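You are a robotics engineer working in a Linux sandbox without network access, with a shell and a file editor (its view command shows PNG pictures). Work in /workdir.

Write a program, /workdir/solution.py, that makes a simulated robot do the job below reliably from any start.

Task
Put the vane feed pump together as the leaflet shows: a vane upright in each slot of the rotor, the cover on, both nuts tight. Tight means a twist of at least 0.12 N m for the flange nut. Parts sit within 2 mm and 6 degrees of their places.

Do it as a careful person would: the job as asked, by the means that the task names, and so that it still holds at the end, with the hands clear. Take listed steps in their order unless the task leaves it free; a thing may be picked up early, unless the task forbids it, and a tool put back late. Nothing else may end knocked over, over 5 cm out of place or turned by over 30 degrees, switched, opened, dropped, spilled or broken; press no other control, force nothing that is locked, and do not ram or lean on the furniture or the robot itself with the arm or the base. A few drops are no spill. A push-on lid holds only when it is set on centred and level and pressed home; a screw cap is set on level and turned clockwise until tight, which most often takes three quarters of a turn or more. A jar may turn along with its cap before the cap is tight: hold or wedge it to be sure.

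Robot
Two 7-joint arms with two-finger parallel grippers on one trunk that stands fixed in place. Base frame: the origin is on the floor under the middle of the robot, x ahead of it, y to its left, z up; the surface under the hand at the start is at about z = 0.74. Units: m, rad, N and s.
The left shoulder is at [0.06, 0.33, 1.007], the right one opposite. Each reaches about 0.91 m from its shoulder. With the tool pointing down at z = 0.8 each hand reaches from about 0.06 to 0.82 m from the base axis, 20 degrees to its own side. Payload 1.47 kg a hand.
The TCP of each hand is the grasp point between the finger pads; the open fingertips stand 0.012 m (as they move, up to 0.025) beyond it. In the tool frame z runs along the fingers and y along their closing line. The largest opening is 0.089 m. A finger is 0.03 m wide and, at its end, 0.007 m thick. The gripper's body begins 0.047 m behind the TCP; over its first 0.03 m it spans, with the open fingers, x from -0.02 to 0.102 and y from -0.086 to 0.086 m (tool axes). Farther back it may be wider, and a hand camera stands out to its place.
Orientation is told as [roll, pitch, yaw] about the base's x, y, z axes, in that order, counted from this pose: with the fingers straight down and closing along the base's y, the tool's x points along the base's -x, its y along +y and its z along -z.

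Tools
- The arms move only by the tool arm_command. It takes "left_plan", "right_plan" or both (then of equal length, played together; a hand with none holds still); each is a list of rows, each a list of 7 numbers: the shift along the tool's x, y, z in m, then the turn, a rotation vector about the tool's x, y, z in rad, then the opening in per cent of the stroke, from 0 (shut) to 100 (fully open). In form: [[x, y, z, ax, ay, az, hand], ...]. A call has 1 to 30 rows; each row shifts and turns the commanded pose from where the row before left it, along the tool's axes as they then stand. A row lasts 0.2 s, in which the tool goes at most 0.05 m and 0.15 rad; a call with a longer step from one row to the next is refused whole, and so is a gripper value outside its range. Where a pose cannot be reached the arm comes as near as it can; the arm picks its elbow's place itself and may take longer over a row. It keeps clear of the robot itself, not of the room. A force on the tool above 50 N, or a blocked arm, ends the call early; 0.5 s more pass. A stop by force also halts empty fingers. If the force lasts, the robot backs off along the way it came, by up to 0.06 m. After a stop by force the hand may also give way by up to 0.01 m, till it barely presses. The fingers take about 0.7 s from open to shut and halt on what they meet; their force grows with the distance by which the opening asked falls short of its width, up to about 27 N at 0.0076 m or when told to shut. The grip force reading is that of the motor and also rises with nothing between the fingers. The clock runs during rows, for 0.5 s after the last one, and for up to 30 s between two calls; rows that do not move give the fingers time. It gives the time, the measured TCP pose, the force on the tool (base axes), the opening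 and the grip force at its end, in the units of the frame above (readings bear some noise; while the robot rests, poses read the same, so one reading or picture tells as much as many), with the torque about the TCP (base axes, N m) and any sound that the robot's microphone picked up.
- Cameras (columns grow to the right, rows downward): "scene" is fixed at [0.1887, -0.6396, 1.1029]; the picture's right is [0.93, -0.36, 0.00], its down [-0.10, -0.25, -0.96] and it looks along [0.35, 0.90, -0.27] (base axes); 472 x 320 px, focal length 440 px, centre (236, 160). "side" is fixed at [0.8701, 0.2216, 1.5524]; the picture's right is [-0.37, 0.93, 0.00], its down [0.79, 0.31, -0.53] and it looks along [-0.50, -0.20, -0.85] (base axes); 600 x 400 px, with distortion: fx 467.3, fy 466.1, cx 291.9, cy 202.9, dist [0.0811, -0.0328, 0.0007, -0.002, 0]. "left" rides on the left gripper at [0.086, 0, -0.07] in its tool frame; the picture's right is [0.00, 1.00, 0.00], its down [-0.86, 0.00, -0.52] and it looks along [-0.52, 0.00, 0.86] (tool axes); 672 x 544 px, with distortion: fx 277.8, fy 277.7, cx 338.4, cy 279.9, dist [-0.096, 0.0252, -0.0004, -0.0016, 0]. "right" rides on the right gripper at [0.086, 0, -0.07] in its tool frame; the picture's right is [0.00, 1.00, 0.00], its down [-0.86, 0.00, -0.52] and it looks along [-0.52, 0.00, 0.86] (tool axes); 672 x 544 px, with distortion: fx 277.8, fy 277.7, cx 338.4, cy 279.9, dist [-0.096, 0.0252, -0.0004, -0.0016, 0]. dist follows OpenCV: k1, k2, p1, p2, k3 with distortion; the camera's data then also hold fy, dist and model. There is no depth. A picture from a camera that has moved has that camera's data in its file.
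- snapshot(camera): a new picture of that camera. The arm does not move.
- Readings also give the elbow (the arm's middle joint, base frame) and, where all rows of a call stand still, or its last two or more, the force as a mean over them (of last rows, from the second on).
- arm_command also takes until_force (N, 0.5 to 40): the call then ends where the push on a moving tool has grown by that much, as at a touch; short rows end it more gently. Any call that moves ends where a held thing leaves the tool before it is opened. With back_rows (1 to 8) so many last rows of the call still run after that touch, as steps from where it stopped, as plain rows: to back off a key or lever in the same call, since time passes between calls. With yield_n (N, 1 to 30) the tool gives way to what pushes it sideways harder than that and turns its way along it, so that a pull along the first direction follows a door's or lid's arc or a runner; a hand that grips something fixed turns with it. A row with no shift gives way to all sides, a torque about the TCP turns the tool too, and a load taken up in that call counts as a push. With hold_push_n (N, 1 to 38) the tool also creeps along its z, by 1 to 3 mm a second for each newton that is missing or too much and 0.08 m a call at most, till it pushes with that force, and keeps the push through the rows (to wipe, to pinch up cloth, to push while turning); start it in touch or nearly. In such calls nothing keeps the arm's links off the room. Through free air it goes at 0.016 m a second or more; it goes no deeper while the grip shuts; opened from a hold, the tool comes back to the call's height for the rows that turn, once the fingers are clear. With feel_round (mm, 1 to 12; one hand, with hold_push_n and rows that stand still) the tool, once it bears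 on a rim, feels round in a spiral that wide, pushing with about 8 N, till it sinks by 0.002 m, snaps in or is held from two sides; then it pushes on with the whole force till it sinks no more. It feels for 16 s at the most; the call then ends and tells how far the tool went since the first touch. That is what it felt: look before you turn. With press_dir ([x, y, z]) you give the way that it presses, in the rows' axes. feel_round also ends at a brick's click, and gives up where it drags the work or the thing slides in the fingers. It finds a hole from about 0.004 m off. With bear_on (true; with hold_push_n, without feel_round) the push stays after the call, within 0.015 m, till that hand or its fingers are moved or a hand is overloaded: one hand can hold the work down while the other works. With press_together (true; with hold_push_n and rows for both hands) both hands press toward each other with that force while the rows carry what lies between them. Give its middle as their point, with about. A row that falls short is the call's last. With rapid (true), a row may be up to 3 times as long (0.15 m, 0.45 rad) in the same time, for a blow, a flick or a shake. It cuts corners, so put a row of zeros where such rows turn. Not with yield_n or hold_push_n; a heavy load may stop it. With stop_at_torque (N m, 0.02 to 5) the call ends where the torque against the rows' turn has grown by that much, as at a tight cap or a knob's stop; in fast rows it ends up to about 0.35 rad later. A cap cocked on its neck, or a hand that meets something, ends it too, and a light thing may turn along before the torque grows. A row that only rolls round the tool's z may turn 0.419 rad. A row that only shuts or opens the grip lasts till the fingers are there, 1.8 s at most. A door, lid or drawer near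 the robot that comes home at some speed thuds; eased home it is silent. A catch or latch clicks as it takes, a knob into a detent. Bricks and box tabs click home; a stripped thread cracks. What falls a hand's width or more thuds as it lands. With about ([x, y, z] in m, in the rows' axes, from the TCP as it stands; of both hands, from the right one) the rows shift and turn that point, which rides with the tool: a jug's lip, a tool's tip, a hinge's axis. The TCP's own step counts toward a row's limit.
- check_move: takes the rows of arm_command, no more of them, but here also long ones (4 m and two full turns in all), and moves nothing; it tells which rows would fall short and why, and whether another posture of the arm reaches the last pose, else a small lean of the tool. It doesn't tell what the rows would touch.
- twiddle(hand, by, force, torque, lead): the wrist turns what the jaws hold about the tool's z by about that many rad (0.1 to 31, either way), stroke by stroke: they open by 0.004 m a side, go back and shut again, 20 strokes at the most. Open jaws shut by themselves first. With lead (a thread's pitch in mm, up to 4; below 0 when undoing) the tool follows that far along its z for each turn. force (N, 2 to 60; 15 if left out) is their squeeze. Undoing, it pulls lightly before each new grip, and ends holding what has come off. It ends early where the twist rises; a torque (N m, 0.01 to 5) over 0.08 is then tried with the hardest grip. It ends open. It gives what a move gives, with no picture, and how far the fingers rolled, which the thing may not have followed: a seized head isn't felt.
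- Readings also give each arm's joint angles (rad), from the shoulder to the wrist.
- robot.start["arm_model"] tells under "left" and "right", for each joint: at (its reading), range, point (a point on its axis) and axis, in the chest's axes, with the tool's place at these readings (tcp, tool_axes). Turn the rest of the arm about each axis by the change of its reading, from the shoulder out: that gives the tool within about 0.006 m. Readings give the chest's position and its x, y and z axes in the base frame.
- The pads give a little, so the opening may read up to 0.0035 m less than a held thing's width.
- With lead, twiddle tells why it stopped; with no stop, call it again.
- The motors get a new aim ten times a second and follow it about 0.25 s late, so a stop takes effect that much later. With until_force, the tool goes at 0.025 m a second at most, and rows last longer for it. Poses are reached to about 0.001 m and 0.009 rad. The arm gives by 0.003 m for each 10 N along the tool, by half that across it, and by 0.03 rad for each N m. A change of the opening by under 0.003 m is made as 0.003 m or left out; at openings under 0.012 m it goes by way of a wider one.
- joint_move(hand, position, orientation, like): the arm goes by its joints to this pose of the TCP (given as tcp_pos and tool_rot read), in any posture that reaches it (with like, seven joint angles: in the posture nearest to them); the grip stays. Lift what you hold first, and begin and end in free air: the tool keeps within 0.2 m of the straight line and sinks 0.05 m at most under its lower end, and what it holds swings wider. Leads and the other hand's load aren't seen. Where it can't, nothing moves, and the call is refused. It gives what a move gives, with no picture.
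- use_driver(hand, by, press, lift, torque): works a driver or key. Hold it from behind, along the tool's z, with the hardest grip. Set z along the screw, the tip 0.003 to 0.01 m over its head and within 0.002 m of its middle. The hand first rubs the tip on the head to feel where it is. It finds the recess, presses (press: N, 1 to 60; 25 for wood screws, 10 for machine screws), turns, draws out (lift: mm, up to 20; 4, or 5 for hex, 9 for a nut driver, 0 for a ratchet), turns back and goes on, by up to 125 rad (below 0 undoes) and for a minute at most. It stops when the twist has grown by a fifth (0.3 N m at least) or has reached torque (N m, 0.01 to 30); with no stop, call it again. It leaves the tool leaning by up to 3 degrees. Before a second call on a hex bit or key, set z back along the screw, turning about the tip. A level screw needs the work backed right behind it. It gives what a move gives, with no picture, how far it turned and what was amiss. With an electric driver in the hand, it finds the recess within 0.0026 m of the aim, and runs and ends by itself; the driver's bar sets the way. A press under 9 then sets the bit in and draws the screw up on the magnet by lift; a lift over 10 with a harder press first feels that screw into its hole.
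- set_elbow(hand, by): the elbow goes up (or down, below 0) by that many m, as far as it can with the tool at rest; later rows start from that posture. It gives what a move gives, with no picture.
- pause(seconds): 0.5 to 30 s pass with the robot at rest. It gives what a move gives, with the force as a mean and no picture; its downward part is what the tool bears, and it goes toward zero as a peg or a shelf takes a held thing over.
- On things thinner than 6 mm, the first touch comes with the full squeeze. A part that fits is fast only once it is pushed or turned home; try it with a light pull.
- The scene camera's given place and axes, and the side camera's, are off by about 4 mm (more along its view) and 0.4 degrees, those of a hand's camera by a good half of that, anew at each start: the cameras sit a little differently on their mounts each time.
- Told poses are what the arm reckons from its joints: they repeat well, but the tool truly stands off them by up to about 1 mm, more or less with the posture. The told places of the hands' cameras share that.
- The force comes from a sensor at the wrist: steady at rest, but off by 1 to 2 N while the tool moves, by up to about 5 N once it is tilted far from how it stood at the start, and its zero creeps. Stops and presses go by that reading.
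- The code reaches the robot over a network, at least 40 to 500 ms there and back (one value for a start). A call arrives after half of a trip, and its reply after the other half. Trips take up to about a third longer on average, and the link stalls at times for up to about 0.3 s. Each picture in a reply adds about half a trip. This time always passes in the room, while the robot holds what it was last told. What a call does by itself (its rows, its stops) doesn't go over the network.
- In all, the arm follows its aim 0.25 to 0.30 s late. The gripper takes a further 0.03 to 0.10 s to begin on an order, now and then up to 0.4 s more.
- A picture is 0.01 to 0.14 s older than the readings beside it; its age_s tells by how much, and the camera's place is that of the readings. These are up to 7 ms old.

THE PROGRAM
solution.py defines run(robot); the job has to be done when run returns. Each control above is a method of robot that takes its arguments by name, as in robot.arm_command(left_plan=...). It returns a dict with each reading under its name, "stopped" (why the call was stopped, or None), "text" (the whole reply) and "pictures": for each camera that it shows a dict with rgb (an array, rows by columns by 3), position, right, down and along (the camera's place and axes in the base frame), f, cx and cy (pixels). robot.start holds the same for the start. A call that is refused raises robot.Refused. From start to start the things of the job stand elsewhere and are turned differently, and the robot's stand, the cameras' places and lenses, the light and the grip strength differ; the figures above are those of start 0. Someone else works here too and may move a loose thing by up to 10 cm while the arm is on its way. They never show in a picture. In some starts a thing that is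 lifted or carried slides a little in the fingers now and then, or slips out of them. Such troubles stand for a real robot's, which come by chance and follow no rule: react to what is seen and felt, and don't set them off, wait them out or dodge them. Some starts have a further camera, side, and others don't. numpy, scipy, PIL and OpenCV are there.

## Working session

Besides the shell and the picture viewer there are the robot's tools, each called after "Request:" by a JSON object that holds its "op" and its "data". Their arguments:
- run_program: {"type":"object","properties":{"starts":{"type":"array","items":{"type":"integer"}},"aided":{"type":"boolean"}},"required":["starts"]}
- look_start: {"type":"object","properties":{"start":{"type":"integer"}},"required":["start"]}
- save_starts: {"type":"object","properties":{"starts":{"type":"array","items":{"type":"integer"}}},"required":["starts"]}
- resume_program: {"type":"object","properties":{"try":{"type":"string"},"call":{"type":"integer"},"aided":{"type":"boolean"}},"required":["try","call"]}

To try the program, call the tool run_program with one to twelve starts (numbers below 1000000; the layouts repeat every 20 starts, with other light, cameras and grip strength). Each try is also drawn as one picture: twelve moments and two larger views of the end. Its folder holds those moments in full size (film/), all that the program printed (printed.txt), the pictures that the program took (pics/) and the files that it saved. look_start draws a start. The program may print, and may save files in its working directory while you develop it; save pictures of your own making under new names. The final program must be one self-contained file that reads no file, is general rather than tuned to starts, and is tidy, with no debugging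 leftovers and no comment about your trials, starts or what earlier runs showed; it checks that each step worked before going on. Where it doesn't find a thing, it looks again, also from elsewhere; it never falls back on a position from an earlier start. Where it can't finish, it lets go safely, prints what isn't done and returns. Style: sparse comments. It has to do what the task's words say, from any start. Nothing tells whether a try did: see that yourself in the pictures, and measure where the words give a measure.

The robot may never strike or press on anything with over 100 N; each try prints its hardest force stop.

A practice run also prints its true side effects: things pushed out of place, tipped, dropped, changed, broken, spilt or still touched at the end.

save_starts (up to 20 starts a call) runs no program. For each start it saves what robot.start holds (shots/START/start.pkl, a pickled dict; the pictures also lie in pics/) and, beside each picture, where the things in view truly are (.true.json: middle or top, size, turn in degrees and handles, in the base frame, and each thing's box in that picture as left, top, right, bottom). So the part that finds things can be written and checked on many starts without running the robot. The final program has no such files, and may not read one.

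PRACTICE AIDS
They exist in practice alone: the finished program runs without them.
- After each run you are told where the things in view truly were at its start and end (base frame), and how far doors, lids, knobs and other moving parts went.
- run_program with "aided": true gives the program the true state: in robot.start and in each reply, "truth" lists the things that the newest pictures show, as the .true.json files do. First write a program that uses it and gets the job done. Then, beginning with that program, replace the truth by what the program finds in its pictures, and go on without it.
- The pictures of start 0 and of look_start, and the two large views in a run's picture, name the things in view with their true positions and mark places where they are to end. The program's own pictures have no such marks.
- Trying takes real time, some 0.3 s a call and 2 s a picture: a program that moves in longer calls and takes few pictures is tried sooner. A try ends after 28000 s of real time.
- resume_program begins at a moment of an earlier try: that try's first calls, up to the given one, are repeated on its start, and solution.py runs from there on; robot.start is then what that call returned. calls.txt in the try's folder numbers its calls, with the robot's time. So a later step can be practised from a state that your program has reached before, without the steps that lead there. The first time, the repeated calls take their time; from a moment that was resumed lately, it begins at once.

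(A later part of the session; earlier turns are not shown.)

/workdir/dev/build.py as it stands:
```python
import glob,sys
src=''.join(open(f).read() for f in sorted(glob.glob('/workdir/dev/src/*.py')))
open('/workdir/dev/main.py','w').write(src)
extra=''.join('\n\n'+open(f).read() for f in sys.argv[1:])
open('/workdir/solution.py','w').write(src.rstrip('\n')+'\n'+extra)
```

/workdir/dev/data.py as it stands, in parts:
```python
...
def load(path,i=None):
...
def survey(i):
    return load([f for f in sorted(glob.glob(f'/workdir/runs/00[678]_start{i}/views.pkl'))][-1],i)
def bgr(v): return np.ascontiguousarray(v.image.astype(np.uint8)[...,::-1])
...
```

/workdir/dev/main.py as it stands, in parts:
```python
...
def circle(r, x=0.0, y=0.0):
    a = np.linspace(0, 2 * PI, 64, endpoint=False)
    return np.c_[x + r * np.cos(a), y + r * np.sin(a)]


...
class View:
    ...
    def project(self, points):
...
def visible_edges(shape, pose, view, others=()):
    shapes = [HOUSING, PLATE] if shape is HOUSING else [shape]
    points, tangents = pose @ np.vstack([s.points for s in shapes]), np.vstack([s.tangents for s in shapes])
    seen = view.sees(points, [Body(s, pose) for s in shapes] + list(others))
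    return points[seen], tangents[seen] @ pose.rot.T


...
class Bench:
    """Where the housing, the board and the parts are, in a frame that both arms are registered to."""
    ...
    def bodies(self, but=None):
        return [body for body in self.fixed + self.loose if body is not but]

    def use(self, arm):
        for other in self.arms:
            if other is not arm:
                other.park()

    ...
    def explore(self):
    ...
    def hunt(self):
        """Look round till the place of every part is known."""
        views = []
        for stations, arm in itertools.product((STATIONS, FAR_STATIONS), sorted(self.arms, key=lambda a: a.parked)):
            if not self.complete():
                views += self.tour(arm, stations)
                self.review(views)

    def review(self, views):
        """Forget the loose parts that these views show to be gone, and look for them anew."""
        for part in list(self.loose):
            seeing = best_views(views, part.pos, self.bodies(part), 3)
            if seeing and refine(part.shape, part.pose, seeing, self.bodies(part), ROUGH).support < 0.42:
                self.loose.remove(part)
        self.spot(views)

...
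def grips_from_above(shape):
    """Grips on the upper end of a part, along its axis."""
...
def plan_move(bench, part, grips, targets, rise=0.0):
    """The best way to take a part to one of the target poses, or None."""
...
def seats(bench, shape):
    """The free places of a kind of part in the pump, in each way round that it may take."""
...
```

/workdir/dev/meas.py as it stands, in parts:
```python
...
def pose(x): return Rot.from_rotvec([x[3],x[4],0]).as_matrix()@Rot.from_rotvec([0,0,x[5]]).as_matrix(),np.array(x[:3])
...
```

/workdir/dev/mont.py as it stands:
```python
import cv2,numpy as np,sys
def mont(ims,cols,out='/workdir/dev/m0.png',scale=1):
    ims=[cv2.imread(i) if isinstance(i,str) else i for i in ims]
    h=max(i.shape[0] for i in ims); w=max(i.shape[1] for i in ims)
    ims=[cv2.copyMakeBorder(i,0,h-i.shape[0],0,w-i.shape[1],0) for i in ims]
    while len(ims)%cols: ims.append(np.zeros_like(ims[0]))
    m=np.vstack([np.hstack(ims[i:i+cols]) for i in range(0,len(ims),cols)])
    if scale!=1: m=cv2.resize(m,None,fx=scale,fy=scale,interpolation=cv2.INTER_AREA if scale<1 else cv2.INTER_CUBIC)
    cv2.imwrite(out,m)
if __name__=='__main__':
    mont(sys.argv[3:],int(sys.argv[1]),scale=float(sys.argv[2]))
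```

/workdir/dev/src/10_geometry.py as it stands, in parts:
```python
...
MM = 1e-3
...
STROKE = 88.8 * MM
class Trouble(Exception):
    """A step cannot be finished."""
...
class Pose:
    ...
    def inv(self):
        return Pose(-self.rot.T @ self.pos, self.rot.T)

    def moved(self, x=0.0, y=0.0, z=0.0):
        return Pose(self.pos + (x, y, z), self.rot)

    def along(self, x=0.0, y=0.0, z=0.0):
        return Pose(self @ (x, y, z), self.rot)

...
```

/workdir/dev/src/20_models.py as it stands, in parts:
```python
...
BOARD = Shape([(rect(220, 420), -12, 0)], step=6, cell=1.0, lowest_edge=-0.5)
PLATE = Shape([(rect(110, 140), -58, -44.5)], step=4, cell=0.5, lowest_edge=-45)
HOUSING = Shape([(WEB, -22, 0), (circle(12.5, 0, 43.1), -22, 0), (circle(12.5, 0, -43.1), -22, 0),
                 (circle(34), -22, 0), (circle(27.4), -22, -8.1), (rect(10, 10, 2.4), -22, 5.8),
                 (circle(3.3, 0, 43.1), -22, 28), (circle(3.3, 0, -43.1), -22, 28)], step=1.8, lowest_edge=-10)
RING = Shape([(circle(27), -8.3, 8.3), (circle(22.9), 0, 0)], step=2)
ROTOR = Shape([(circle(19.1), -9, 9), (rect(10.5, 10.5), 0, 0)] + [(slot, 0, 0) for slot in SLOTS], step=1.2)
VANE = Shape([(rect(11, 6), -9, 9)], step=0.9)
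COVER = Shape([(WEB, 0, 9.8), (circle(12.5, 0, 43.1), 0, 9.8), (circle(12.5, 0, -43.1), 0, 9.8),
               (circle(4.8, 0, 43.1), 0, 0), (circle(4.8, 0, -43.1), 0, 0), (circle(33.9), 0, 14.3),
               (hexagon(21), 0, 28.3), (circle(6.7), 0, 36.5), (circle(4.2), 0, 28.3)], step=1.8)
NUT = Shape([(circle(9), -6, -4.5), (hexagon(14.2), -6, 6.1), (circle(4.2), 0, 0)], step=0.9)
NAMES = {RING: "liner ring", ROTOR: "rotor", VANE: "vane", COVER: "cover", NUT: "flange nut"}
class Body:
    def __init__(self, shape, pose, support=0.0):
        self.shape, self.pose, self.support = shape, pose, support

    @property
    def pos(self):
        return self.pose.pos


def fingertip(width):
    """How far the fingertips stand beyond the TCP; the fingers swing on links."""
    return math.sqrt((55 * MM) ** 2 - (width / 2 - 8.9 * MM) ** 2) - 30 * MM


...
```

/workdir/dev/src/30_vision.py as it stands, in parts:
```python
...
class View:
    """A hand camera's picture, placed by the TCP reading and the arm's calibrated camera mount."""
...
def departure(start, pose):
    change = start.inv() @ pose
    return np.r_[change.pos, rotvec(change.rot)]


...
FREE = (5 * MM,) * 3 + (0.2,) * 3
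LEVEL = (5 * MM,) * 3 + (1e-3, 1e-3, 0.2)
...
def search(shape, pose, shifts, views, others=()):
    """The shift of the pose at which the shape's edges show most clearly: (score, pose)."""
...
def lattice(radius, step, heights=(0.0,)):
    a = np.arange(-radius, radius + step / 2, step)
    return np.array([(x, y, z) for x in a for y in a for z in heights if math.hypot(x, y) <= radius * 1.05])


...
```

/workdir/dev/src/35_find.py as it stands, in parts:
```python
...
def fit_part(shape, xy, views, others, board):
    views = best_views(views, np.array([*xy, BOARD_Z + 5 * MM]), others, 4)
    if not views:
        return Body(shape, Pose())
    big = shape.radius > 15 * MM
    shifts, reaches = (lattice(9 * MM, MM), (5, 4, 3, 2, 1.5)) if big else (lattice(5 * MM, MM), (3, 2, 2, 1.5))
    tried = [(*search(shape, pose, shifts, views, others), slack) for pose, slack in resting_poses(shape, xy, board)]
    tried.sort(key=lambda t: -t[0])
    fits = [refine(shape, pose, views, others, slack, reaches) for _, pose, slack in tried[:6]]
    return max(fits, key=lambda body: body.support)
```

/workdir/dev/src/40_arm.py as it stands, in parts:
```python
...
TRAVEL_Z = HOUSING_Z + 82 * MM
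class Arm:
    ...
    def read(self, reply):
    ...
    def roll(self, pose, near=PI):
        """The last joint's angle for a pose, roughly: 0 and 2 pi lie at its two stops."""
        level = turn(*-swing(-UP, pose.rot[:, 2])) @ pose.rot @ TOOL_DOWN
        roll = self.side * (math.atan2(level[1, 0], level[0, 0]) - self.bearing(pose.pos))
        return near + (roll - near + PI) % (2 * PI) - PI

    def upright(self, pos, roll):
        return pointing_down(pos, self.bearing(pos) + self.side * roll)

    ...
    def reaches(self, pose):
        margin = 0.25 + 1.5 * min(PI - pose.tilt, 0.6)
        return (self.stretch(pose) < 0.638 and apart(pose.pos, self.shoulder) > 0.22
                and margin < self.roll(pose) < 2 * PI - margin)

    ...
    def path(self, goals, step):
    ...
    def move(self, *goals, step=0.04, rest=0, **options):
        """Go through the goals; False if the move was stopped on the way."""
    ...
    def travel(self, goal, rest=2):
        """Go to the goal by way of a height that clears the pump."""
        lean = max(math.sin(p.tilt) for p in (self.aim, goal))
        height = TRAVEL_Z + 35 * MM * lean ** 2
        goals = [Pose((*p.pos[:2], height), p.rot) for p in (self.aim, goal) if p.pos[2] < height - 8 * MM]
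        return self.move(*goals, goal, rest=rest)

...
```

```bash
cd /workdir/dev && python3 - <<'EOF'
import re
p='src/20_models.py'; s=open(p).read()
s=s.replace('''    def __init__(self, shape, pose, support=0.0):
        self.shape, self.pose, self.support = shape, pose, support
''','''    def __init__(self, shape, pose, support=0.0):
        self.shape, self.pose, self.support = shape, pose, support
        self.leaning = False
''')
open(p,'w').write(s)
p='src/35_find.py'; s=open(p).read()
s=s.replace('''    fits = [refine(shape, pose, views, others, slack, reaches) for _, pose, slack in tried[:6]]
    return max(fits, key=lambda body: body.support)
''','''    fits = [(refine(shape, pose, views, others, slack, reaches), slack) for _, pose, slack in tried[:6]]
    body, slack = max(fits, key=lambda fit: fit[0].support)
    body.leaning = slack is FREE
    return body
''')
open(p,'w').write(s)
EOF
cat > src/70_work.py <<'EOF'
# ---------------------------------------------------------------- the job

# How high over its seat a part first meets the pump, and how far it may be left to slide home.
ENTRY = {RING: 8 * MM, ROTOR: 18 * MM, VANE: 18 * MM, COVER: 28 * MM, NUT: 18 * MM}
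RISE = {ROTOR: 9 * MM, VANE: 10 * MM}
FLAT = (3 * MM, 3 * MM, MM, 1e-3, 1e-3, 0.2)
IN_HAND = (0.7 * MM, 0.5 * MM, 1.5 * MM, 0.01, 0.03, 0.03)


def note(*a):
    print(*[np.round(x, 2) if isinstance(x, (np.ndarray, float)) else x for x in a])


def dd(a, b):
    d = departure(a, b)
    return np.r_[d[:3] / MM, np.degrees(d[3:])]


def top_of(body):
    return (body.pose @ body.shape.corners)[:, 2].max()


class Fitter:
    def __init__(self, robot):
        self.robot, self.bench = robot, Bench(robot)

    def measure(self, part, views):
        others = self.bench.bodies(part)
        start = search(part.shape, part.pose, lattice(3 * MM, MM), views, others)[1]
        seen = refine(part.shape, start, views, others, FREE if part.leaning else FLAT, (3, 2, 2, 1.5))
        note(' measure', len(views), dd(part.pose, seen.pose), seen.support)
        if seen.support > 0.45:
            part.pose = seen.pose
        return seen.support > 0.45

    def take(self, plan):
        """Pick the part up; returns its pose in the tool frame, or None."""
        arm, part, grip = plan.arm, plan.part, plan.grip
        self.bench.use(arm)
        tool = part.pose @ grip.pose
        above = arm.upright((*part.pos[:2], TRAVEL_Z), arm.roll(tool))
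        arm.opening = 100.0
        arm.travel(next(p for p in (above.along(x=-x * MM) for x in (50, 25, 0)) if arm.reaches(p) or p.pos[0] == above.pos[0]))
        views = [arm.look()]
        if not self.measure(part, views):
            self.bench.review(views)
            return None
        arm.opening = 100 * (grip.width + 2 * plan.gap) / STROKE
        tool = part.pose @ grip.pose
        hover = top_of(part) + 26 * MM - (tool @ (0, 0, fingertip(grip.width)))[2]
        arm.travel(tool.moved(z=hover))
        views.append(arm.look())
        if not self.measure(part, views):
            self.bench.review(views)
            return None
        tool = part.pose @ grip.pose
        arm.move(tool.moved(z=hover - 20 * MM), step=0.01, rest=1)
        if not arm.move(tool, step=3 * MM, until_force=4):
            note(' blocked', arm.text[:200])
            arm.move(tool.moved(z=hover))
            return None
        arm.grip(0)
        note(' gripped', arm.width / MM, dd(tool, arm.pose), arm.force)
        held = arm.pose.inv() @ part.pose
        held.pos[1] = (grip.pose.inv()).pos[1]
        arm.move(tool.moved(z=6 * MM), step=3 * MM)
        return held

    def sight(self, plan, held):
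        """From one picture: the part's pose in the hand, and the target as this arm sees it."""
        bench, arm, shape = self.bench, plan.arm, plan.part.shape
        view = arm.look()
        part = refine(shape, view.tool @ held, [view], bench.fixed, IN_HAND, (4, 3, 2, 1.5), view.tool.rot)
        housing = refine(HOUSING, bench.housing.pose, [view], bench.fitted + [part], LEVEL)
        change = housing.pose @ bench.housing.pose.inv()
        note(' sight: hand', dd(Pose(held.pos), Pose((view.tool.inv() @ part.pose).pos, (view.tool.inv() @ part.pose).rot @ held.rot.T)), part.support,
             'housing', dd(bench.housing.pose, housing.pose), housing.support)
        if shape is VANE:
            rotor = next(body for body in bench.fitted if body.shape is ROTOR)
            others = [body for body in bench.fixed if body is not rotor] + [part]
            seen = refine(ROTOR, change @ rotor.pose, [view], others, (0.3 * MM, 0.3 * MM, 0.1 * MM, 1e-3, 1e-3, 0.1), (3, 2, 1.5))
            note('   rotor', dd(change @ rotor.pose, seen.pose), seen.support)
            change = seen.pose @ rotor.pose.inv()
        return view.tool.inv() @ part.pose, change @ plan.target

    def insert(self, plan, held):
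        arm, shape = plan.arm, plan.part.shape
        entry = ENTRY[shape]
        arm.travel(plan.target.moved(z=entry + 10 * MM) @ held.inv())
        for attempt in range(3):
            held, target = self.sight(plan, held)
            tool = target @ held.inv()
            arm.move(tool.moved(z=entry + 3 * MM), step=4 * MM, rest=2)
            note(' at entry', dd(tool.moved(z=entry + 3 * MM), arm.pose))
            free = arm.move(tool.moved(z=plan.lift if plan.lift else -1.5 * MM), step=2 * MM, until_force=4)
            height = arm.pose.pos[2] - tool.pos[2]
            note(' down', free, height / MM, plan.lift / MM, dd(tool, arm.pose), arm.force, arm.width / MM)
            if height < plan.lift + 2.5 * MM or shape is NUT:
                break
            arm.look()
            arm.move(tool.moved(z=entry + 10 * MM), step=5 * MM, rest=2)
        if shape is NUT:
            arm.look()
            for k in range(5):
                arm.read(self.robot.twiddle(hand=arm.hand, by=12, force=15, torque=0.2, lead=1.25))
                note(arm.text[:600], dd(tool, arm.pose))
                arm.aim = arm.pose
                if 'twist' in arm.text: break
            arm.opening = 100 * arm.width / STROKE
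        arm.grip(plan.grip.width + 5 * MM)
        arm.move(arm.aim.moved(z=30 * MM), step=0.01)
        arm.travel(Pose((*arm.aim.pos[:2], TRAVEL_Z), arm.aim.rot))
        arm.grip(STROKE)
        view = arm.look()
        housing = refine(HOUSING, self.bench.housing.pose, [view], self.bench.fitted + [Body(shape, plan.target)], LEVEL)
        want = housing.pose @ self.bench.housing.pose.inv() @ plan.target
        seen = refine(shape, want, [view], self.bench.fixed, (0.5 * MM, 0.5 * MM, 3 * MM, 0.03, 0.03, 0.2))
        note(' check', dd(want, seen.pose), seen.support, housing.support)

    def fit(self, shape):
        bench = self.bench
        for _ in range(4):
            bench.hunt()
            plans = [plan_move(bench, part, grips_from_above(shape), seats(bench, shape), RISE.get(shape, 0))
                     for part in bench.loose if part.shape is shape]
            plan = min(filter(None, plans), key=lambda plan: plan.cost, default=None)
            if not plan:
                raise Trouble("no plan")
            note(NAMES[shape], plan.arm.hand, plan.part.pos / MM, 'cost', plan.cost, 'w', plan.grip.width / MM, 'side', plan.grip.side / MM, 'lift', plan.lift / MM)
            held = self.take(plan)
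            if held:
                self.insert(plan, held)
                bench.loose.remove(plan.part)
                bench.fitted.append(Body(shape, plan.target))
                return

    def assemble(self):
        self.bench.explore()
        for shape in (RING, ROTOR, VANE, VANE, VANE, VANE, COVER, NUT, NUT):
            self.fit(shape)
EOF
cat > x_run.py <<'EOF'
def run(robot):
    fitter = Fitter(robot)
    try:
        fitter.assemble()
    except Trouble as e:
        print('TROUBLE', e)
    finally:
        dump()
EOF
cat > x_log.py <<'EOF'
import pickle, time
LOG = []
def look(self, tag=''):
    picture = self.robot.snapshot(camera=self.hand)["pictures"][self.hand]
    meta = {k: v for k, v in picture.items() if k != 'rgb'}
    LOG.append(dict(tag=tag, hand=self.hand, pos=self.pose.pos, rot=self.pose.rot, width=self.width, joints=self.joints, meta=meta,
                    bias=self.bias, mount=(self.mount.pos, self.mount.rot), wood=self.wood,
                    png=cv2.imencode('.png', np.ascontiguousarray(picture['rgb']))[1].tobytes()))
    print(f'[v{len(LOG) - 1}]', end='')
    return View(picture, self)
Arm.look = look
FITS = []
_refine = refine
SHAPES = dict(RING=RING, ROTOR=ROTOR, VANE=VANE, COVER=COVER, NUT=NUT, HOUSING=HOUSING, PLATE=PLATE, BOARD=BOARD)
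def _name(shape): return next(k for k, v in SHAPES.items() if v is shape)
def refine(shape, start, views, others=(), *a, **k):
    body = _refine(shape, start, views, others, *a, **k)
    FITS.append(dict(at=len(LOG) - 1, shape=_name(shape), start=(start.pos, start.rot), pose=(body.pose.pos, body.pose.rot), support=body.support,
                     bias=views[-1].arm.bias, n=len(views), others=[(_name(o.shape), o.pose.pos, o.pose.rot) for o in others], a=a, k=k))
    return body
def dump(name='views.pkl'):
    pickle.dump(LOG, open(name, 'wb'))
    pickle.dump(FITS, open('fits.pkl', 'wb'))
EOF
python3 build.py x_log.py x_run.py && python3 -c "import sys; sys.path.insert(0,'/workdir'); import solution"
```

```text
(no output)
```

Request:
{"op": "run_program", "data": {"starts": [2]}}

```text
start 2: the program ran to its end; ended at 628 s after 197 calls; force stops 0; side effects: none; picture: runs/008_start2/film.png
truly, at the start (base frame, m): liner ring middle [0.562, 0.132, 0.761], turned 123.0 degrees; slotted rotor middle [0.385, 0.063, 0.761], turned -138.0 degrees; bronze vane middle [0.372, 0.111, 0.761], turned 125.0 degrees; bronze vane middle [0.394, -0.234, 0.761], turned -134.0 degrees; bronze vane middle [0.333, 0.037, 0.749], turned -95.0 degrees; bronze vane middle [0.342, -0.025, 0.749], turned -169.0 degrees; feed pump cover middle [0.528, -0.21, 0.77], turned -177.0 degrees; flange nut middle [0.356, 0.16, 0.758], turned -3.0 degrees; flange nut middle [0.477, 0.13, 0.758], turned 52.0 degrees; feed pump housing middle [0.495, -0.025, 0.795], turned -90.0 degrees; short job board middle [0.46, -0.025, 0.746], turned -90.0 degrees; brown carton left wall middle [0.46, -0.345, 0.748], turned to 2.0 degrees (shut 90.0, open 0.0); brown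 carton left bottom flap middle [0.375, -0.345, 0.748], turned to 0.0 degrees (shut 90.0, open 0.0); folded grey t-shirt middle [0.473, 0.351, 0.769], turned -89.0 degrees; brown carton left top flap middle [0.545, -0.345, 0.748], turned to 0.0 degrees (shut 90.0, open 0.0); brown carton middle [0.46, -0.375, 0.742], turned -90.0 degrees
truly, at the end (base frame, m): liner ring middle [0.495, -0.025, 0.811], turned 101.0 degrees; slotted rotor middle [0.497, -0.025, 0.811], turned -179.0 degrees; bronze vane middle [0.497, -0.039, 0.811], turned 90.0 degrees; bronze vane middle [0.497, -0.011, 0.811], turned -89.0 degrees; bronze vane middle [0.483, -0.026, 0.811], turned 2.0 degrees; bronze vane middle [0.511, -0.025, 0.811], turned 180.0 degrees; feed pump cover middle [0.495, -0.025, 0.83], turned -91.0 degrees; flange nut middle [0.495, 0.018, 0.828], turned -149.0 degrees; flange nut middle [0.495, -0.068, 0.828], turned -25.0 degrees; feed pump housing middle [0.495, -0.025, 0.795], turned -90.0 degrees; short job board middle [0.46, -0.025, 0.746], turned -90.0 degrees; feed pump leaflet middle [0.768, -0.048, 0.873], turned -85.0 degrees; folded grey t-shirt middle [0.473, 0.351, 0.769], turned -89.0 degrees; folded grey t-shirt middle [0.491, 0.356, 0.749], turned -91.0 degrees; brown carton left wall middle [0.46, -0.345, 0.748], turned to 2.0 degrees (shut 90.0, open 0.0); brown carton left top flap middle [0.545, -0.345, 0.748], turned to 0.0 degrees (shut 90.0, open 0.0)
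truly, parts that move: brown carton left wall turns from 90 (shut) to 0 (open) degrees: 2 at the start, 2 to 2 on the way, 2 at the end; brown carton left bottom flap turns from 90 (shut) to 0 (open) degrees: 0 at the start, 0 to 0 on the way, 0 at the end; brown carton left top flap turns from 90 (shut) to 0 (open) degrees: 0 at the start, 0 to 0 on the way, 0 at the end; brown carton front bottom flap turns from 90 (shut) to 0 (open) degrees: 0 at the start, 0 to 0 on the way, 0 at the end; brown carton front top flap turns from 90 (shut) to 0 (open) degrees: 0 at the start, 0 to 0 on the way, 0 at the end; brown carton back bottom flap turns from 90 (shut) to 0 (open) degrees: 0 at the start, 0 to 0 on the way, 0 at the end
.1]
left_mean force: [0.13, 0.92, -0.16]
left_moment: [-0.12, 0.03, 0.0]
left_width: 0.0883
left_finger_force: 0.1
left_joint angles: [2.395, 0.827, -2.7, 2.436, 0.319, 1.485, -0.049]
left_elbow: [-0.059, 0.189, 1.2401]
right_tcp_pos: [0.4945, 0.0192, 0.8587]
right_tool_rot: [0.012, 0.009, 1.721]
right_wrist_force: [-0.1, 0.0, 0.1]
right_mean force: [-0.14, 0.03, 0.09]
right_moment: [-0.02, 0.0, 0.0]
right_width: 0.0224
right_finger_force: 0.0
right_joint angles: [0.806, 0. [ -0.71   0.32  -7.01  -1.12  -0.82 111.31]
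clock: 579.4
left_tcp_pos: [0.3303, 0.3578, 1.0381]
left_tool_rot: [-0.002, 0.002, -2.725]
left_wrist_force: [0.0, 1.0, -0.1]
left_mean force: [-0.04, 0.96, -0.2]
left_moment: [-0.14, -0.01, 0.01]
left_width: 0.0883
left_finger_force: 0.1
left_joint angles: [2.393, 0.827, -2.7, 2.436, 0.319, 1.485, -0.051]
left_elbow: [-0.059, 0.189, 1.2401]
right_tcp_pos: [0.4945, 0.0191, 0.8562]
right_tool_rot: [0.019, -0.005, 2.285]
right_wrist_force: [0.4, 0.0, 0.2]
right_mean force: [0.43, 0.03, 0.15]
right_moment: [-0.02, 0.07, 0.0]
right_width: 0.0224
right_finger_force: 0.0
right_joint angles: [0.67, 0 [-0.77  0.39 -4.51 -0.73 -1.47 78.99]
clock: 603.8
left_tcp_pos: [0.3303, 0.3578, 1.0381]
left_tool_rot: [-0.002, 0.002, -2.725]
left_wrist_force: [-0.1, 1.0, -0.3]
left_mean force: [0.01, 1.02, -0.24]
left_moment: [-0.13, -0.01, 0.01]
left_width: 0.0883
left_finger_force: 0.0
left_joint angles: [2.391, 0.827, -2.698, 2.436, 0.319, 1.487, -0.051]
left_elbow: [-0.059, 0.188, 1.2401]
right_tcp_pos: [0.4952, 0.019, 0.8545]
right_tool_rot: [0.012, -0.016, 2.96]
right_wrist_force: [0.2, -0.4, 0.0]
right_mean force: [0.21, -0.41, -0.09]
right_moment: [0.05, 0.04, -0.01]
right_width: 0.0228
right_finger_force: 0.1
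right_joint angles: [0. [-0.23  0.82 -2.8  -0.2  -1.56 40.31]
clock: 622.2
left_tcp_pos: [0.3303, 0.3578, 1.0381]
left_tool_rot: [-0.002, 0.002, -2.725]
left_wrist_force: [0.1, 1.1, -0.3]
left_mean force: [0.09, 1.11, -0.27]
left_moment: [-0.15, 0.02, 0.01]
left_width: 0.0883
left_finger_force: 0.1
left_joint angles: [2.391, 0.827, -2.698, 2.436, 0.321, 1.487, -0.051]
left_elbow: [-0.059, 0.188, 1.2401]
right_tcp_pos: [0.4952, 0.0185, 0.8539]
right_tool_rot: [0.015, -0.005, 2.114]
right_wrist_force: [-0.1, -0.2, 0.3]
right_mean force: [-0.13, -0.24, 0.29]
right_moment: [0.03, -0.01, 0.01]
right_width: 0.0243
right_finger_force: 0.0
right_joint angles: [0 [-0.48  1.25 -2.2  -0.52 -1.38 88.79]
[v51] check [-0.01  0.14  1.29  0.95 -0.73  6.28] 0.62 0.72
```

```bash
cd /workdir/runs/008_start2 && grep -v -E '^(left_|right_[mewft]|right_joint angles: \[[0-9. ,-]*\]$|clock)' printed.txt | cut -c1-220; tail -25 calls.txt | cut -c1-200
```

```text
[v0][v1][v2][v3][v4][v5][v6][v7][v8][v9]liner ring left [561.59 133.33 760.32] cost 0.03 w 54.0 side 0.0 lift 0.0
[v10] measure 1 [ 0.11 -0.23  0.59 -0.    0.    0.33] 0.8
[v11] measure 2 [ 0.07  0.04 -0.21 -0.    0.    1.63] 0.82
 gripped 53.2 [-1.02 -0.11  0.7   0.02 -0.02 -0.02] [0.2 0.2 0.1]
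[v12] sight: hand [-0.27  0.02  0.04  0.03 -0.09  0.29] 0.85 housing [ 0.1   0.14 -0.42 -0.   -0.01 -0.25] 0.82
 at entry [-0.19  0.48  0.32  0.06 -0.19 -0.11]
 down False 0.08 0.0 [ 0.03 -0.16 -0.08  0.06 -0.08 -0.11] [0.1 0.1 0.2] 53.2
[v13] check [ 0.12 -0.07 -0.21 -0.16 -0.13 -3.67] 0.76 0.79
rotor left [384.35  63.97 760.89] cost 0.23 w 38.4 side 0.0 lift 6.9
[v14] measure 1 [ 0.12 -0.05 -1.1  -0.    0.   -0.12] 0.89
[v15] measure 2 [ 0.06  0.19  0.18 -0.01  0.01 -0.12] 0.87
 gripped 38.4 [-0.36  0.75 -0.22 -0.11 -0.04  0.  ] [-0.1  0.1  0.1]
[v16] sight: hand [-0.02 -0.02 -0.28  0.07  1.18  0.18] 0.91 housing [-0.12  0.21 -0.45 -0.02  0.01 -0.19] 0.76
 at entry [-0.49  0.96  0.5   0.07  0.17 -0.04]
 down False 7.72 6.9 [-0.86  0.39 -7.7   0.18  0.28 -0.04] [ 1.  -0.1  0.4] 38.4
[v17] check [-0.06  0.31 -0.81 -1.33  0.27 -0.21] 0.95 0.74
vane left [371.37 112.12 760.95] cost 0.24 w 6.0 side 4.0 lift 8.31
[v18] measure 1 [-0.46 -0.06 -0.2  -0.    0.    5.56] 0.86
[v19] measure 2 [ 0.14 -0.22 -0.06  0.   -0.   -1.25] 0.94
 gripped 6.1 [-0.48  0.31 -0.07 -0.11 -0.28 -0.18] [ 0.1  0.3 -0.1]
[v20] sight: hand [-0.06  0.   -0.49  0.   -0.02 -0.04] 0.77 housing [-0.31  0.37 -0.15  0.   -0.01 -0.1 ] 0.72
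   rotor [-0.07  0.05 -0.01 -0.    0.   -0.34] 0.82
 at entry [ 0.54 -0.18 -0.14 -0.07 -0.03  0.02]
 down True 8.43 8.31 [ 0.1  -0.17 -8.43 -0.07 -0.03  0.02] [ 0.   0.3 -0.1] 6.1
[v21] check [ 0.02 -0.08  1.   -0.25 -0.03 -1.51] 0.7 0.78
vane left [ 393.81 -233.58  760.97] cost 0.59 w 6.0 side 4.0 lift 8.31
[v22] measure 1 [-0.41  1.2  -0.   -0.   -0.    3.48] 0.77
[v23] measure 2 [-0.05 -0.34 -0.12  0.01 -0.   -1.96] 0.87
 gripped 6.1 [ 0.49 -0.14  0.1  -0.28 -0.   -0.19] [0.1 0.5 0. ]
[v24] sight: hand [-0.22 -0.   -0.27  0.   -0.02 -0.  ] 0.85 housing [-0.13  0.2  -0.29  0.    0.01 -0.16] 0.76
   rotor [-0.07  0.01 -0.01 -0.    0.   -0.27] 0.8
 at entry [ 0.2   0.14 -0.42 -0.1   0.1  -0.15]
 down True 8.62 8.31 [ 0.5   0.58 -8.62 -0.1   0.1  -0.15] [0.2 0.5 0. ] 6.1
[v25] check [-0.1  -0.11 -0.74  0.21 -0.58 -1.33] 0.86 0.78
vane left [341.46 -24.05 748.96] cost 1.8 w 6.0 side 4.0 lift 5.31
[v26] measure 1 [ 0.39 -0.01 -0.09 -0.    0.    0.34] 0.9
[v27] measure 2 [ 0.02  0.01 -0.78 -0.01  0.    0.63] 0.87
 gripped 6.1 [-0.29  0.31 -0.66  0.17 -0.06 -0.05] [0.2 0.6 0.1]
[v28] sight: hand [-0.22 -0.3  -0.51  0.05 -1.24 -0.36] 1.0 housing [-0.44  0.25 -0.46 -0.    0.02 -0.2 ] 0.68
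   rotor [-0.    0.12 -0.01 -0.   -0.    0.56] 0.78
 at entry [ 0.01  0.2   0.04  0.27 -0.19 -0.05]
 down True 4.86 5.31 [ 0.31 -0.01 -4.86  0.27 -0.19 -0.05] [0.3 0.6 0. ] 6.1
[v29] check [ 0.02 -0.41  0.87 -1.    0.39  3.73] 0.73 0.69
vane left [332.37  38.01 748.94] cost 1.9 w 6.0 side 4.0 lift 5.31
[v30] measure 1 [-0.45 -0.41  0.05 -0.    0.   -0.22] 0.9
[v31] measure 2 [ 0.19  0.03  0.02 -0.   -0.    0.56] 0.94
 gripped 6.1 [-0.03 -0.33  0.06 -0.17 -0.    0.11] [0.1 0.6 0. ]
[v32] sight: hand [-0.11 -0.15  0.28  0.03 -0.95 -0.14] 1.0 housing [-0.25  0.02 -0.3   0.   -0.04 -0.19] 0.68
   rotor [ 0.07 -0.04 -0.03  0.   -0.    0.44] 0.85
 at entry [ 0.49  0.32  0.57  0.42 -0.3   0.2 ]
 down False 16.04 5.31 [  1.17  -0.03 -16.03   0.42  -0.3    0.2 ] [-0.1  1.2  0. ] 6.1
[v33][v34] sight: hand [-0.14 -0.11  0.09  0.02 -0.66 -0.1 ] 1.0 housing [-0.1  -0.03 -0.    0.01 -0.03 -0.23] 0.68
   rotor [ 0.14 -0.02 -0.03  0.   -0.    0.79] 0.89
 at entry [-0.22 -0.39 -0.62  0.1  -0.04 -0.05]
 down True 5.11 5.31 [-0.09 -0.08 -5.12  0.1  -0.04 -0.05] [ 0.2  1.4 -0.1] 6.1
[v35] check [-0.11  0.08 -0.54 -0.23 -0.5  -0.86] 0.75 0.7
cover right [ 527.82 -209.44  752.05] cost 1.69 w 21.0 side 0.0 lift 0.0
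[v36] measure 1 [ 0.45  0.1  -0.97  0.   -0.    0.09] 0.82
[v37] measure 2 [ 0.06 -0.06  0.26  0.   -0.    0.01] 0.77
 gripped 22.0 [ 0.12  1.02 -0.05 -0.28  0.17  0.08] [0.4 0.1 0. ]
[v38] sight: hand [ 0.11 -0.2  -0.73  0.07  0.22  0.12] 0.85 housing [-0.43  0.04 -0.76  0.01 -0.01  0.11] 0.83
 at entry [-0.8  -0.01 -0.14  0.06 -0.08 -0.17]
 down False 2.54 0.0 [-0.38  0.34 -2.54  0.06  0.03 -0.17] [-0.3 -0.1  0.3] 22.0
[v39][v40] sight: hand [ 0.06 -0.01 -0.06  0.02  0.    0.05] 0.86 housing [-0.35 -0.   -0.44  0.01 -0.    0.06] 0.78
 at entry [-0.6   0.15  0.62 -0.03 -0.07 -0.11]
 down False 2.38 0.0 [-0.06  0.32 -2.38  0.08  0.04 -0.16] [ 0.1  0.  -0.2] 22.0
[v41] check [ 0.27  0.62  1.12 -0.03  0.06  0.33] 0.82 0.77
flange nut right [476.57 131.04 757.83] cost 1.1 w 14.2 side 0.0 lift 0.0
[v42] measure 1 [-0.32  0.1   0.7   0.    0.    3.36] 0.8
[v43] measure 2 [-0.07 -0.04 -0.79  0.    0.   -3.15] 0.77
 gripped 14.1 [-0.24  1.02 -0.26 -0.18 -0.11 -0.11] [ 0.4 -0.5  0.8]
[v44] sight: hand [-0.67 -0.08  0.2   0.02 -0.58 -0.56] 0.62 housing [ 0.03  0.05 -0.1   0.   -0.    0.09] 0.71
 at entry [-0.89  0.31 -0.45 -0.33  0.15  0.26]
 down False 8.84 0.0 [-0.66 -0.15 -8.85 -0.33  0.15  0.26] [0.  0.4 0.1] 14.1
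[v45]clock: 293.4
right_joint angles: [1.45 [ -0.45  -0.37  -5.45  -0.24   0.61 147.75]
right_joint angles: [0.7 [-3.6000e-01  3.0000e-02 -2.4400e+00 -6.4000e-01  3.0000e-01  1.0792e+02]
right_joint angles: [0.536, [-9.000e-02 -5.000e-02 -1.940e+00 -8.200e-01  1.000e-02  6.604e+01]
right_joint angles: [0.311,  [ -0.12  -0.41  -2.24  -0.87  -0.33 -35.04]
[v46] check [ -0.07  -0.07   0.82  -0.88   0.37 -21.52] 0.74 0.76
flange nut right [355.69 161.1  757.87] cost 1.14 w 14.2 side 0.0 lift 0.0
[v47] measure 1 [-0.9   0.22  0.6   0.    0.    4.79] 0.8
[v48] measure 2 [-0.07 -0.17 -0.33 -0.    0.   -2.33] 0.78
 gripped 14.1 [ 0.26 -0.31  0.05 -0.23 -0.22 -0.17] [ 0.3 -0.1  0.3]
[v49] sight: hand [-0.47 -0.03  0.69  0.03 -0.57 -0.41] 0.67 housing [ 0.26  0.44  1.25 -0.01 -0.    0.06] 0.72
 at entry [-0.16 -0.76  0.29 -0.02  0.27  0.32]
 down False 16.0 0.0 [  0.24  -0.4  -16.    -0.02   0.27   0.32] [-0.1 -0.3  0.7] 14.1
[v50]clock: 487.8
right_joint angles: [0.805,  [ -0.78   0.28 -10.01  -0.44  -0.21 147.81]
right_joint angles: [0.806, 0. [ -0.71   0.32  -7.01  -1.12  -0.82 111.31]
right_joint angles: [0.67, 0 [-0.77  0.39 -4.51 -0.73 -1.47 78.99]
right_joint angles: [0. [-0.23  0.82 -2.8  -0.2  -1.56 40.31]
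right_joint angles: [0 [-0.48  1.25 -2.2  -0.52 -1.38 88.79]
[v51] check [-0.01  0.14  1.29  0.95 -0.73  6.28] 0.62 0.72
173 425.9 s arm_command
174 426.1 s snapshot
175 428.8 s arm_command
176 429.0 s snapshot
177 431.2 s arm_command
178 431.3 s snapshot
179 433.0 s arm_command
180 434.6 s arm_command
181 435.9 s arm_command
182 437.2 s arm_command
183 440.5 s arm_command
184 440.6 s snapshot
185 442.3 s arm_command
186 444.0 s arm_command
187 444.1 s snapshot
188 487.8 s twiddle
189 533.6 s twiddle
190 579.4 s twiddle
191 603.8 s twiddle
192 622.2 s twiddle
193 623.4 s arm_command
194 624.9 s arm_command
195 626.2 s arm_command
196 627.9 s arm_command
197 628.0 s snapshot
```

View /workdir/runs/008_start2/film.png

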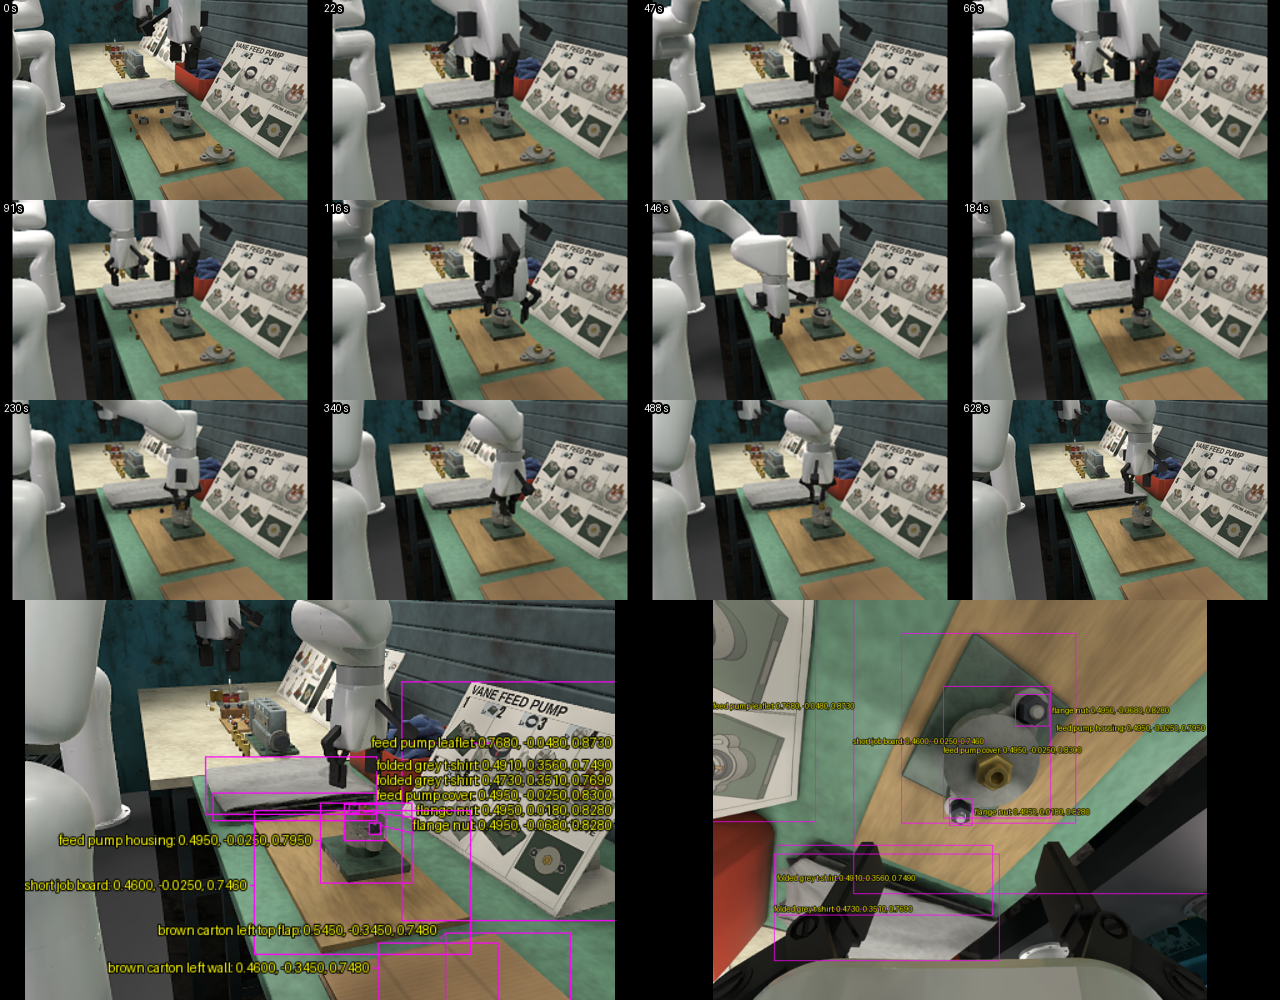

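```bash
cd /workdir/dev && cat > show.py <<'EOF'
"""show.py run view[:shape]... -> crops with the fitted outlines"""
from main import *
import pickle,sys,glob
from mont import mont
np.set_printoptions(precision=2,suppress=True,linewidth=200)
SH=dict(RING=RING,ROTOR=ROTOR,VANE=VANE,COVER=COVER,NUT=NUT,HOUSING=HOUSING,PLATE=PLATE,BOARD=BOARD)
class A: pass
def runlog(run):
    d=sorted(glob.glob(f'/workdir/runs/{run}*'))[0]
    return pickle.load(open(d+'/views.pkl','rb')),pickle.load(open(d+'/fits.pkl','rb'))
def view_of(e,bias=None):
    a=A(); a.hand=e['hand']; a.pose=Pose(e['pos'],e['rot']); a.width=e['width']; a.bias=e['bias']; a.mount=Pose(*e['mount']); a.wood=e['wood']
    v=View(dict(e['meta'],rgb=cv2.imdecode(np.frombuffer(e['png'],np.uint8),1)),a)
    if bias is not None: a.bias=bias
    return v
def bgr(v): return np.ascontiguousarray(v.image.astype(np.uint8)[...,::-1])
def crop(v,centre,half=40,zoom=6,edges=(),gamma=0.7):
    c=np.round(v.project(np.asarray(centre))).astype(int)
    im=cv2.copyMakeBorder(bgr(v),400,400,400,400,0); c=np.clip(c,-300,[970,840])
    im=im[c[1]-half+400:c[1]+half+400,c[0]-half+400:c[0]+half+400]
    im=(255*(cv2.resize(im,None,fx=zoom,fy=zoom,interpolation=cv2.INTER_CUBIC)/255.)**gamma).astype('uint8')
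    for pts,col in zip(edges,[(0,0,255),(0,255,0),(255,128,0),(0,255,255)]*9):
        for p in (v.project(pts)-c+half+0.5)*zoom-0.5:
            cv2.circle(im,tuple(np.round(p*16).astype(int)),12,col,-1,cv2.LINE_AA,4)
    return im
def tile(L,F,k,half=60,size=420,draw=True):
    v=view_of(L[k]); fs=[f for f in F if f['at']==k][-4:]
    E=[visible_edges(SH[f['shape']],Pose(*f['pose']),v,[Body(SH[n],Pose(p,r)) for n,p,r in f['others']])[0] for f in fs]
    small=[f for f in fs if f['shape']!='HOUSING']
    c=small[0]['pose'][0] if small else v.tool@(0,0,0.035)
    im=crop(v,c,half,size/2/half,E if draw else ())
    cv2.putText(im,str(k),(4,16),0,0.6,(0,255,255),2)
    return im
if __name__=='__main__':
    L,F=runlog(sys.argv[1]); ims=[]
    for a in sys.argv[2:]:
        k,*h=a.split(':')
        if h and h[0]=='full': ims.append(bgr(view_of(L[int(k)])))
        else: ims.append(tile(L,F,int(k),int(h[0]) if h else 60,draw=len(h)<2))
    mont(ims,min(len(ims),3 if ims[0].shape[1]<500 else 2))
EOF
python3 show.py 008 12:90 16:80 20:50 32:50 33:40 38:110 44:40 45:40:n 50:40:n; ls /workdir/runs/008_start2 /workdir/runs/008_start2/film; python3 - <<'EOF'
import json,glob
for f in glob.glob('/workdir/start0/pics/*.json'):
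    d=json.load(open(f)); print(f,[k for k in d])
    if 'things' in d: print(set(k for t in d['things'] for k in t))
EOF
```

```text
/workdir/runs/008_start2:
calls.txt
film
film.png
fits.pkl
pics
printed.txt
solution.py
views.pkl

/workdir/runs/008_start2/film:
00_0s.png
01_22s.png
02_47s.png
03_66s.png
04_91s.png
05_116s.png
06_146s.png
07_184s.png
08_230s.png
09_340s.png
10_488s.png
11_628s.png
/workdir/start0/pics/000_left.json ['position', 'right', 'down', 'along', 'f', 'cx', 'cy', 'fy', 'dist', 'model', 'age_s']
/workdir/start0/pics/000_scene.json ['position', 'right', 'down', 'along', 'f', 'cx', 'cy', 'age_s']
/workdir/start0/pics/000_side.json ['position', 'right', 'down', 'along', 'f', 'cx', 'cy', 'fy', 'dist', 'model', 'age_s']
/workdir/start0/pics/000_right.json ['position', 'right', 'down', 'along', 'f', 'cx', 'cy', 'fy', 'dist', 'model', 'age_s']
```

View /workdir/dev/m0.png

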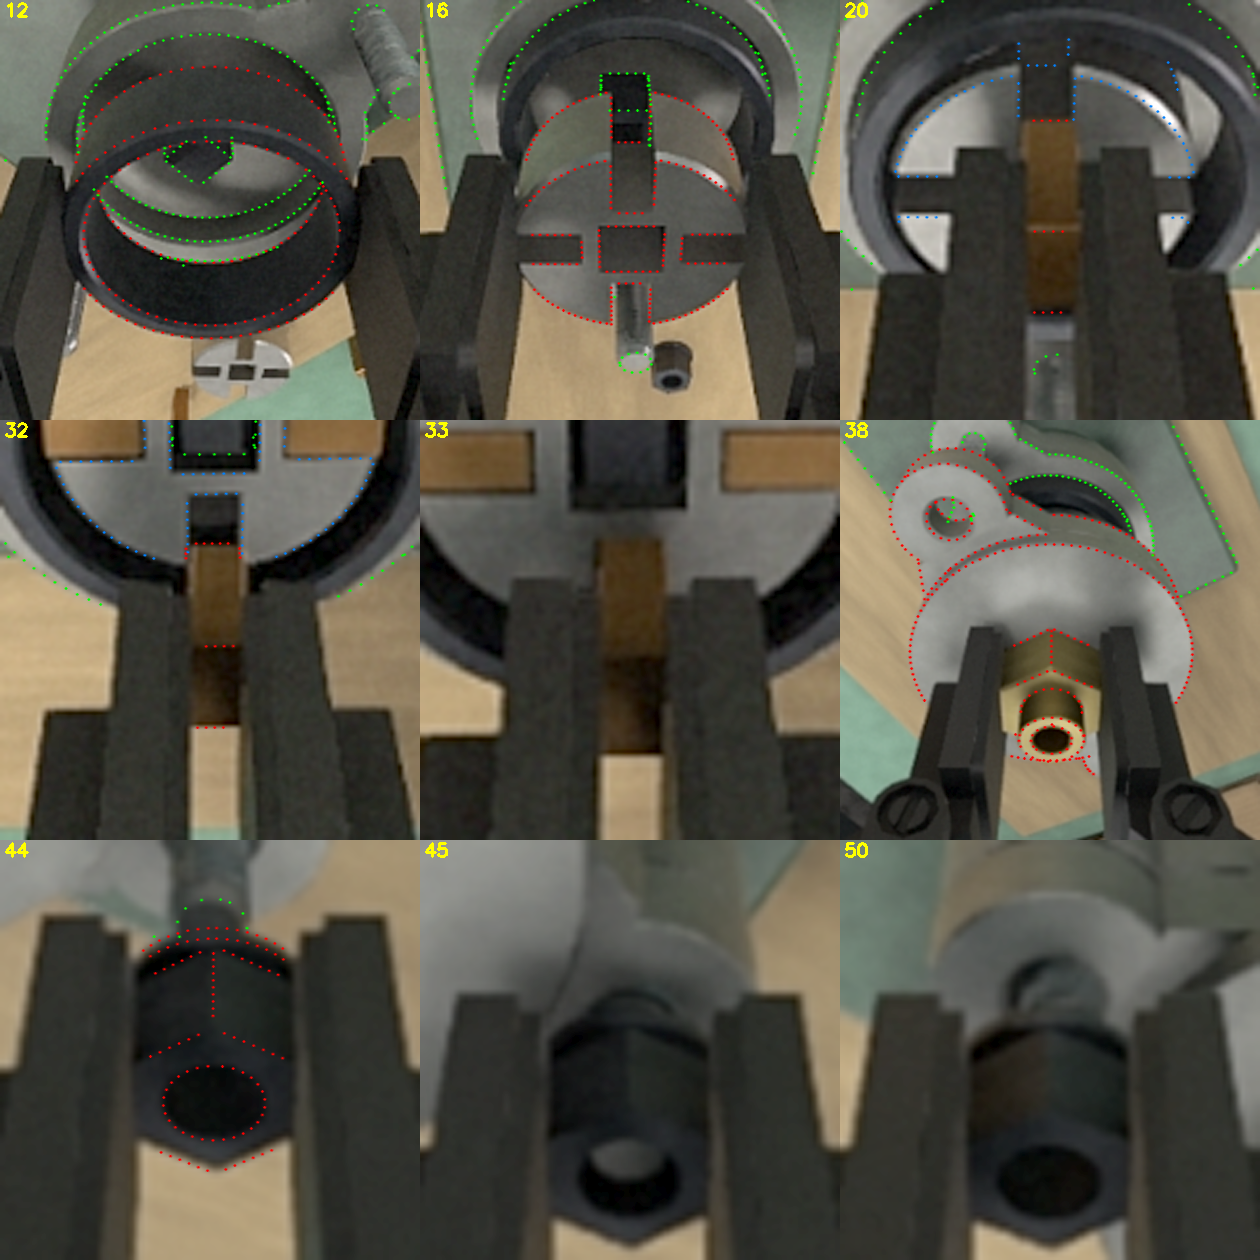

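```bash
cd /workdir && cat > solution.py <<'EOF'
import numpy as np
def extra(r):
    return [l for l in r['text'].split('\n') if not l.startswith(('left_','right_','clock','chest'))]
def show(r):
    print(r['clock'], r['right_tcp_pos'], r['right_tool_rot'], r['right_width'], r['right_wrist_force'], r['right_moment'], r['stopped'], extra(r), [k for k in r if not k.startswith(('left_','right_'))])
def nut(robot):
    r = robot.snapshot(camera='right')
    print('   ', [(t['name'][-5:], t['centre'], t['yaw'], t['tilt'], t['foot_top_z']) for t in r['truth'] if 'nut' in t['name'] or 'cover' in t['name']])
def run(robot):
    nut(robot)
    for k in range(9):
        r = robot.twiddle(hand='right', by=6, force=15, torque=0.2, lead=1.25)
        show(r); nut(robot)
EOF
```

```text
(no output)
```

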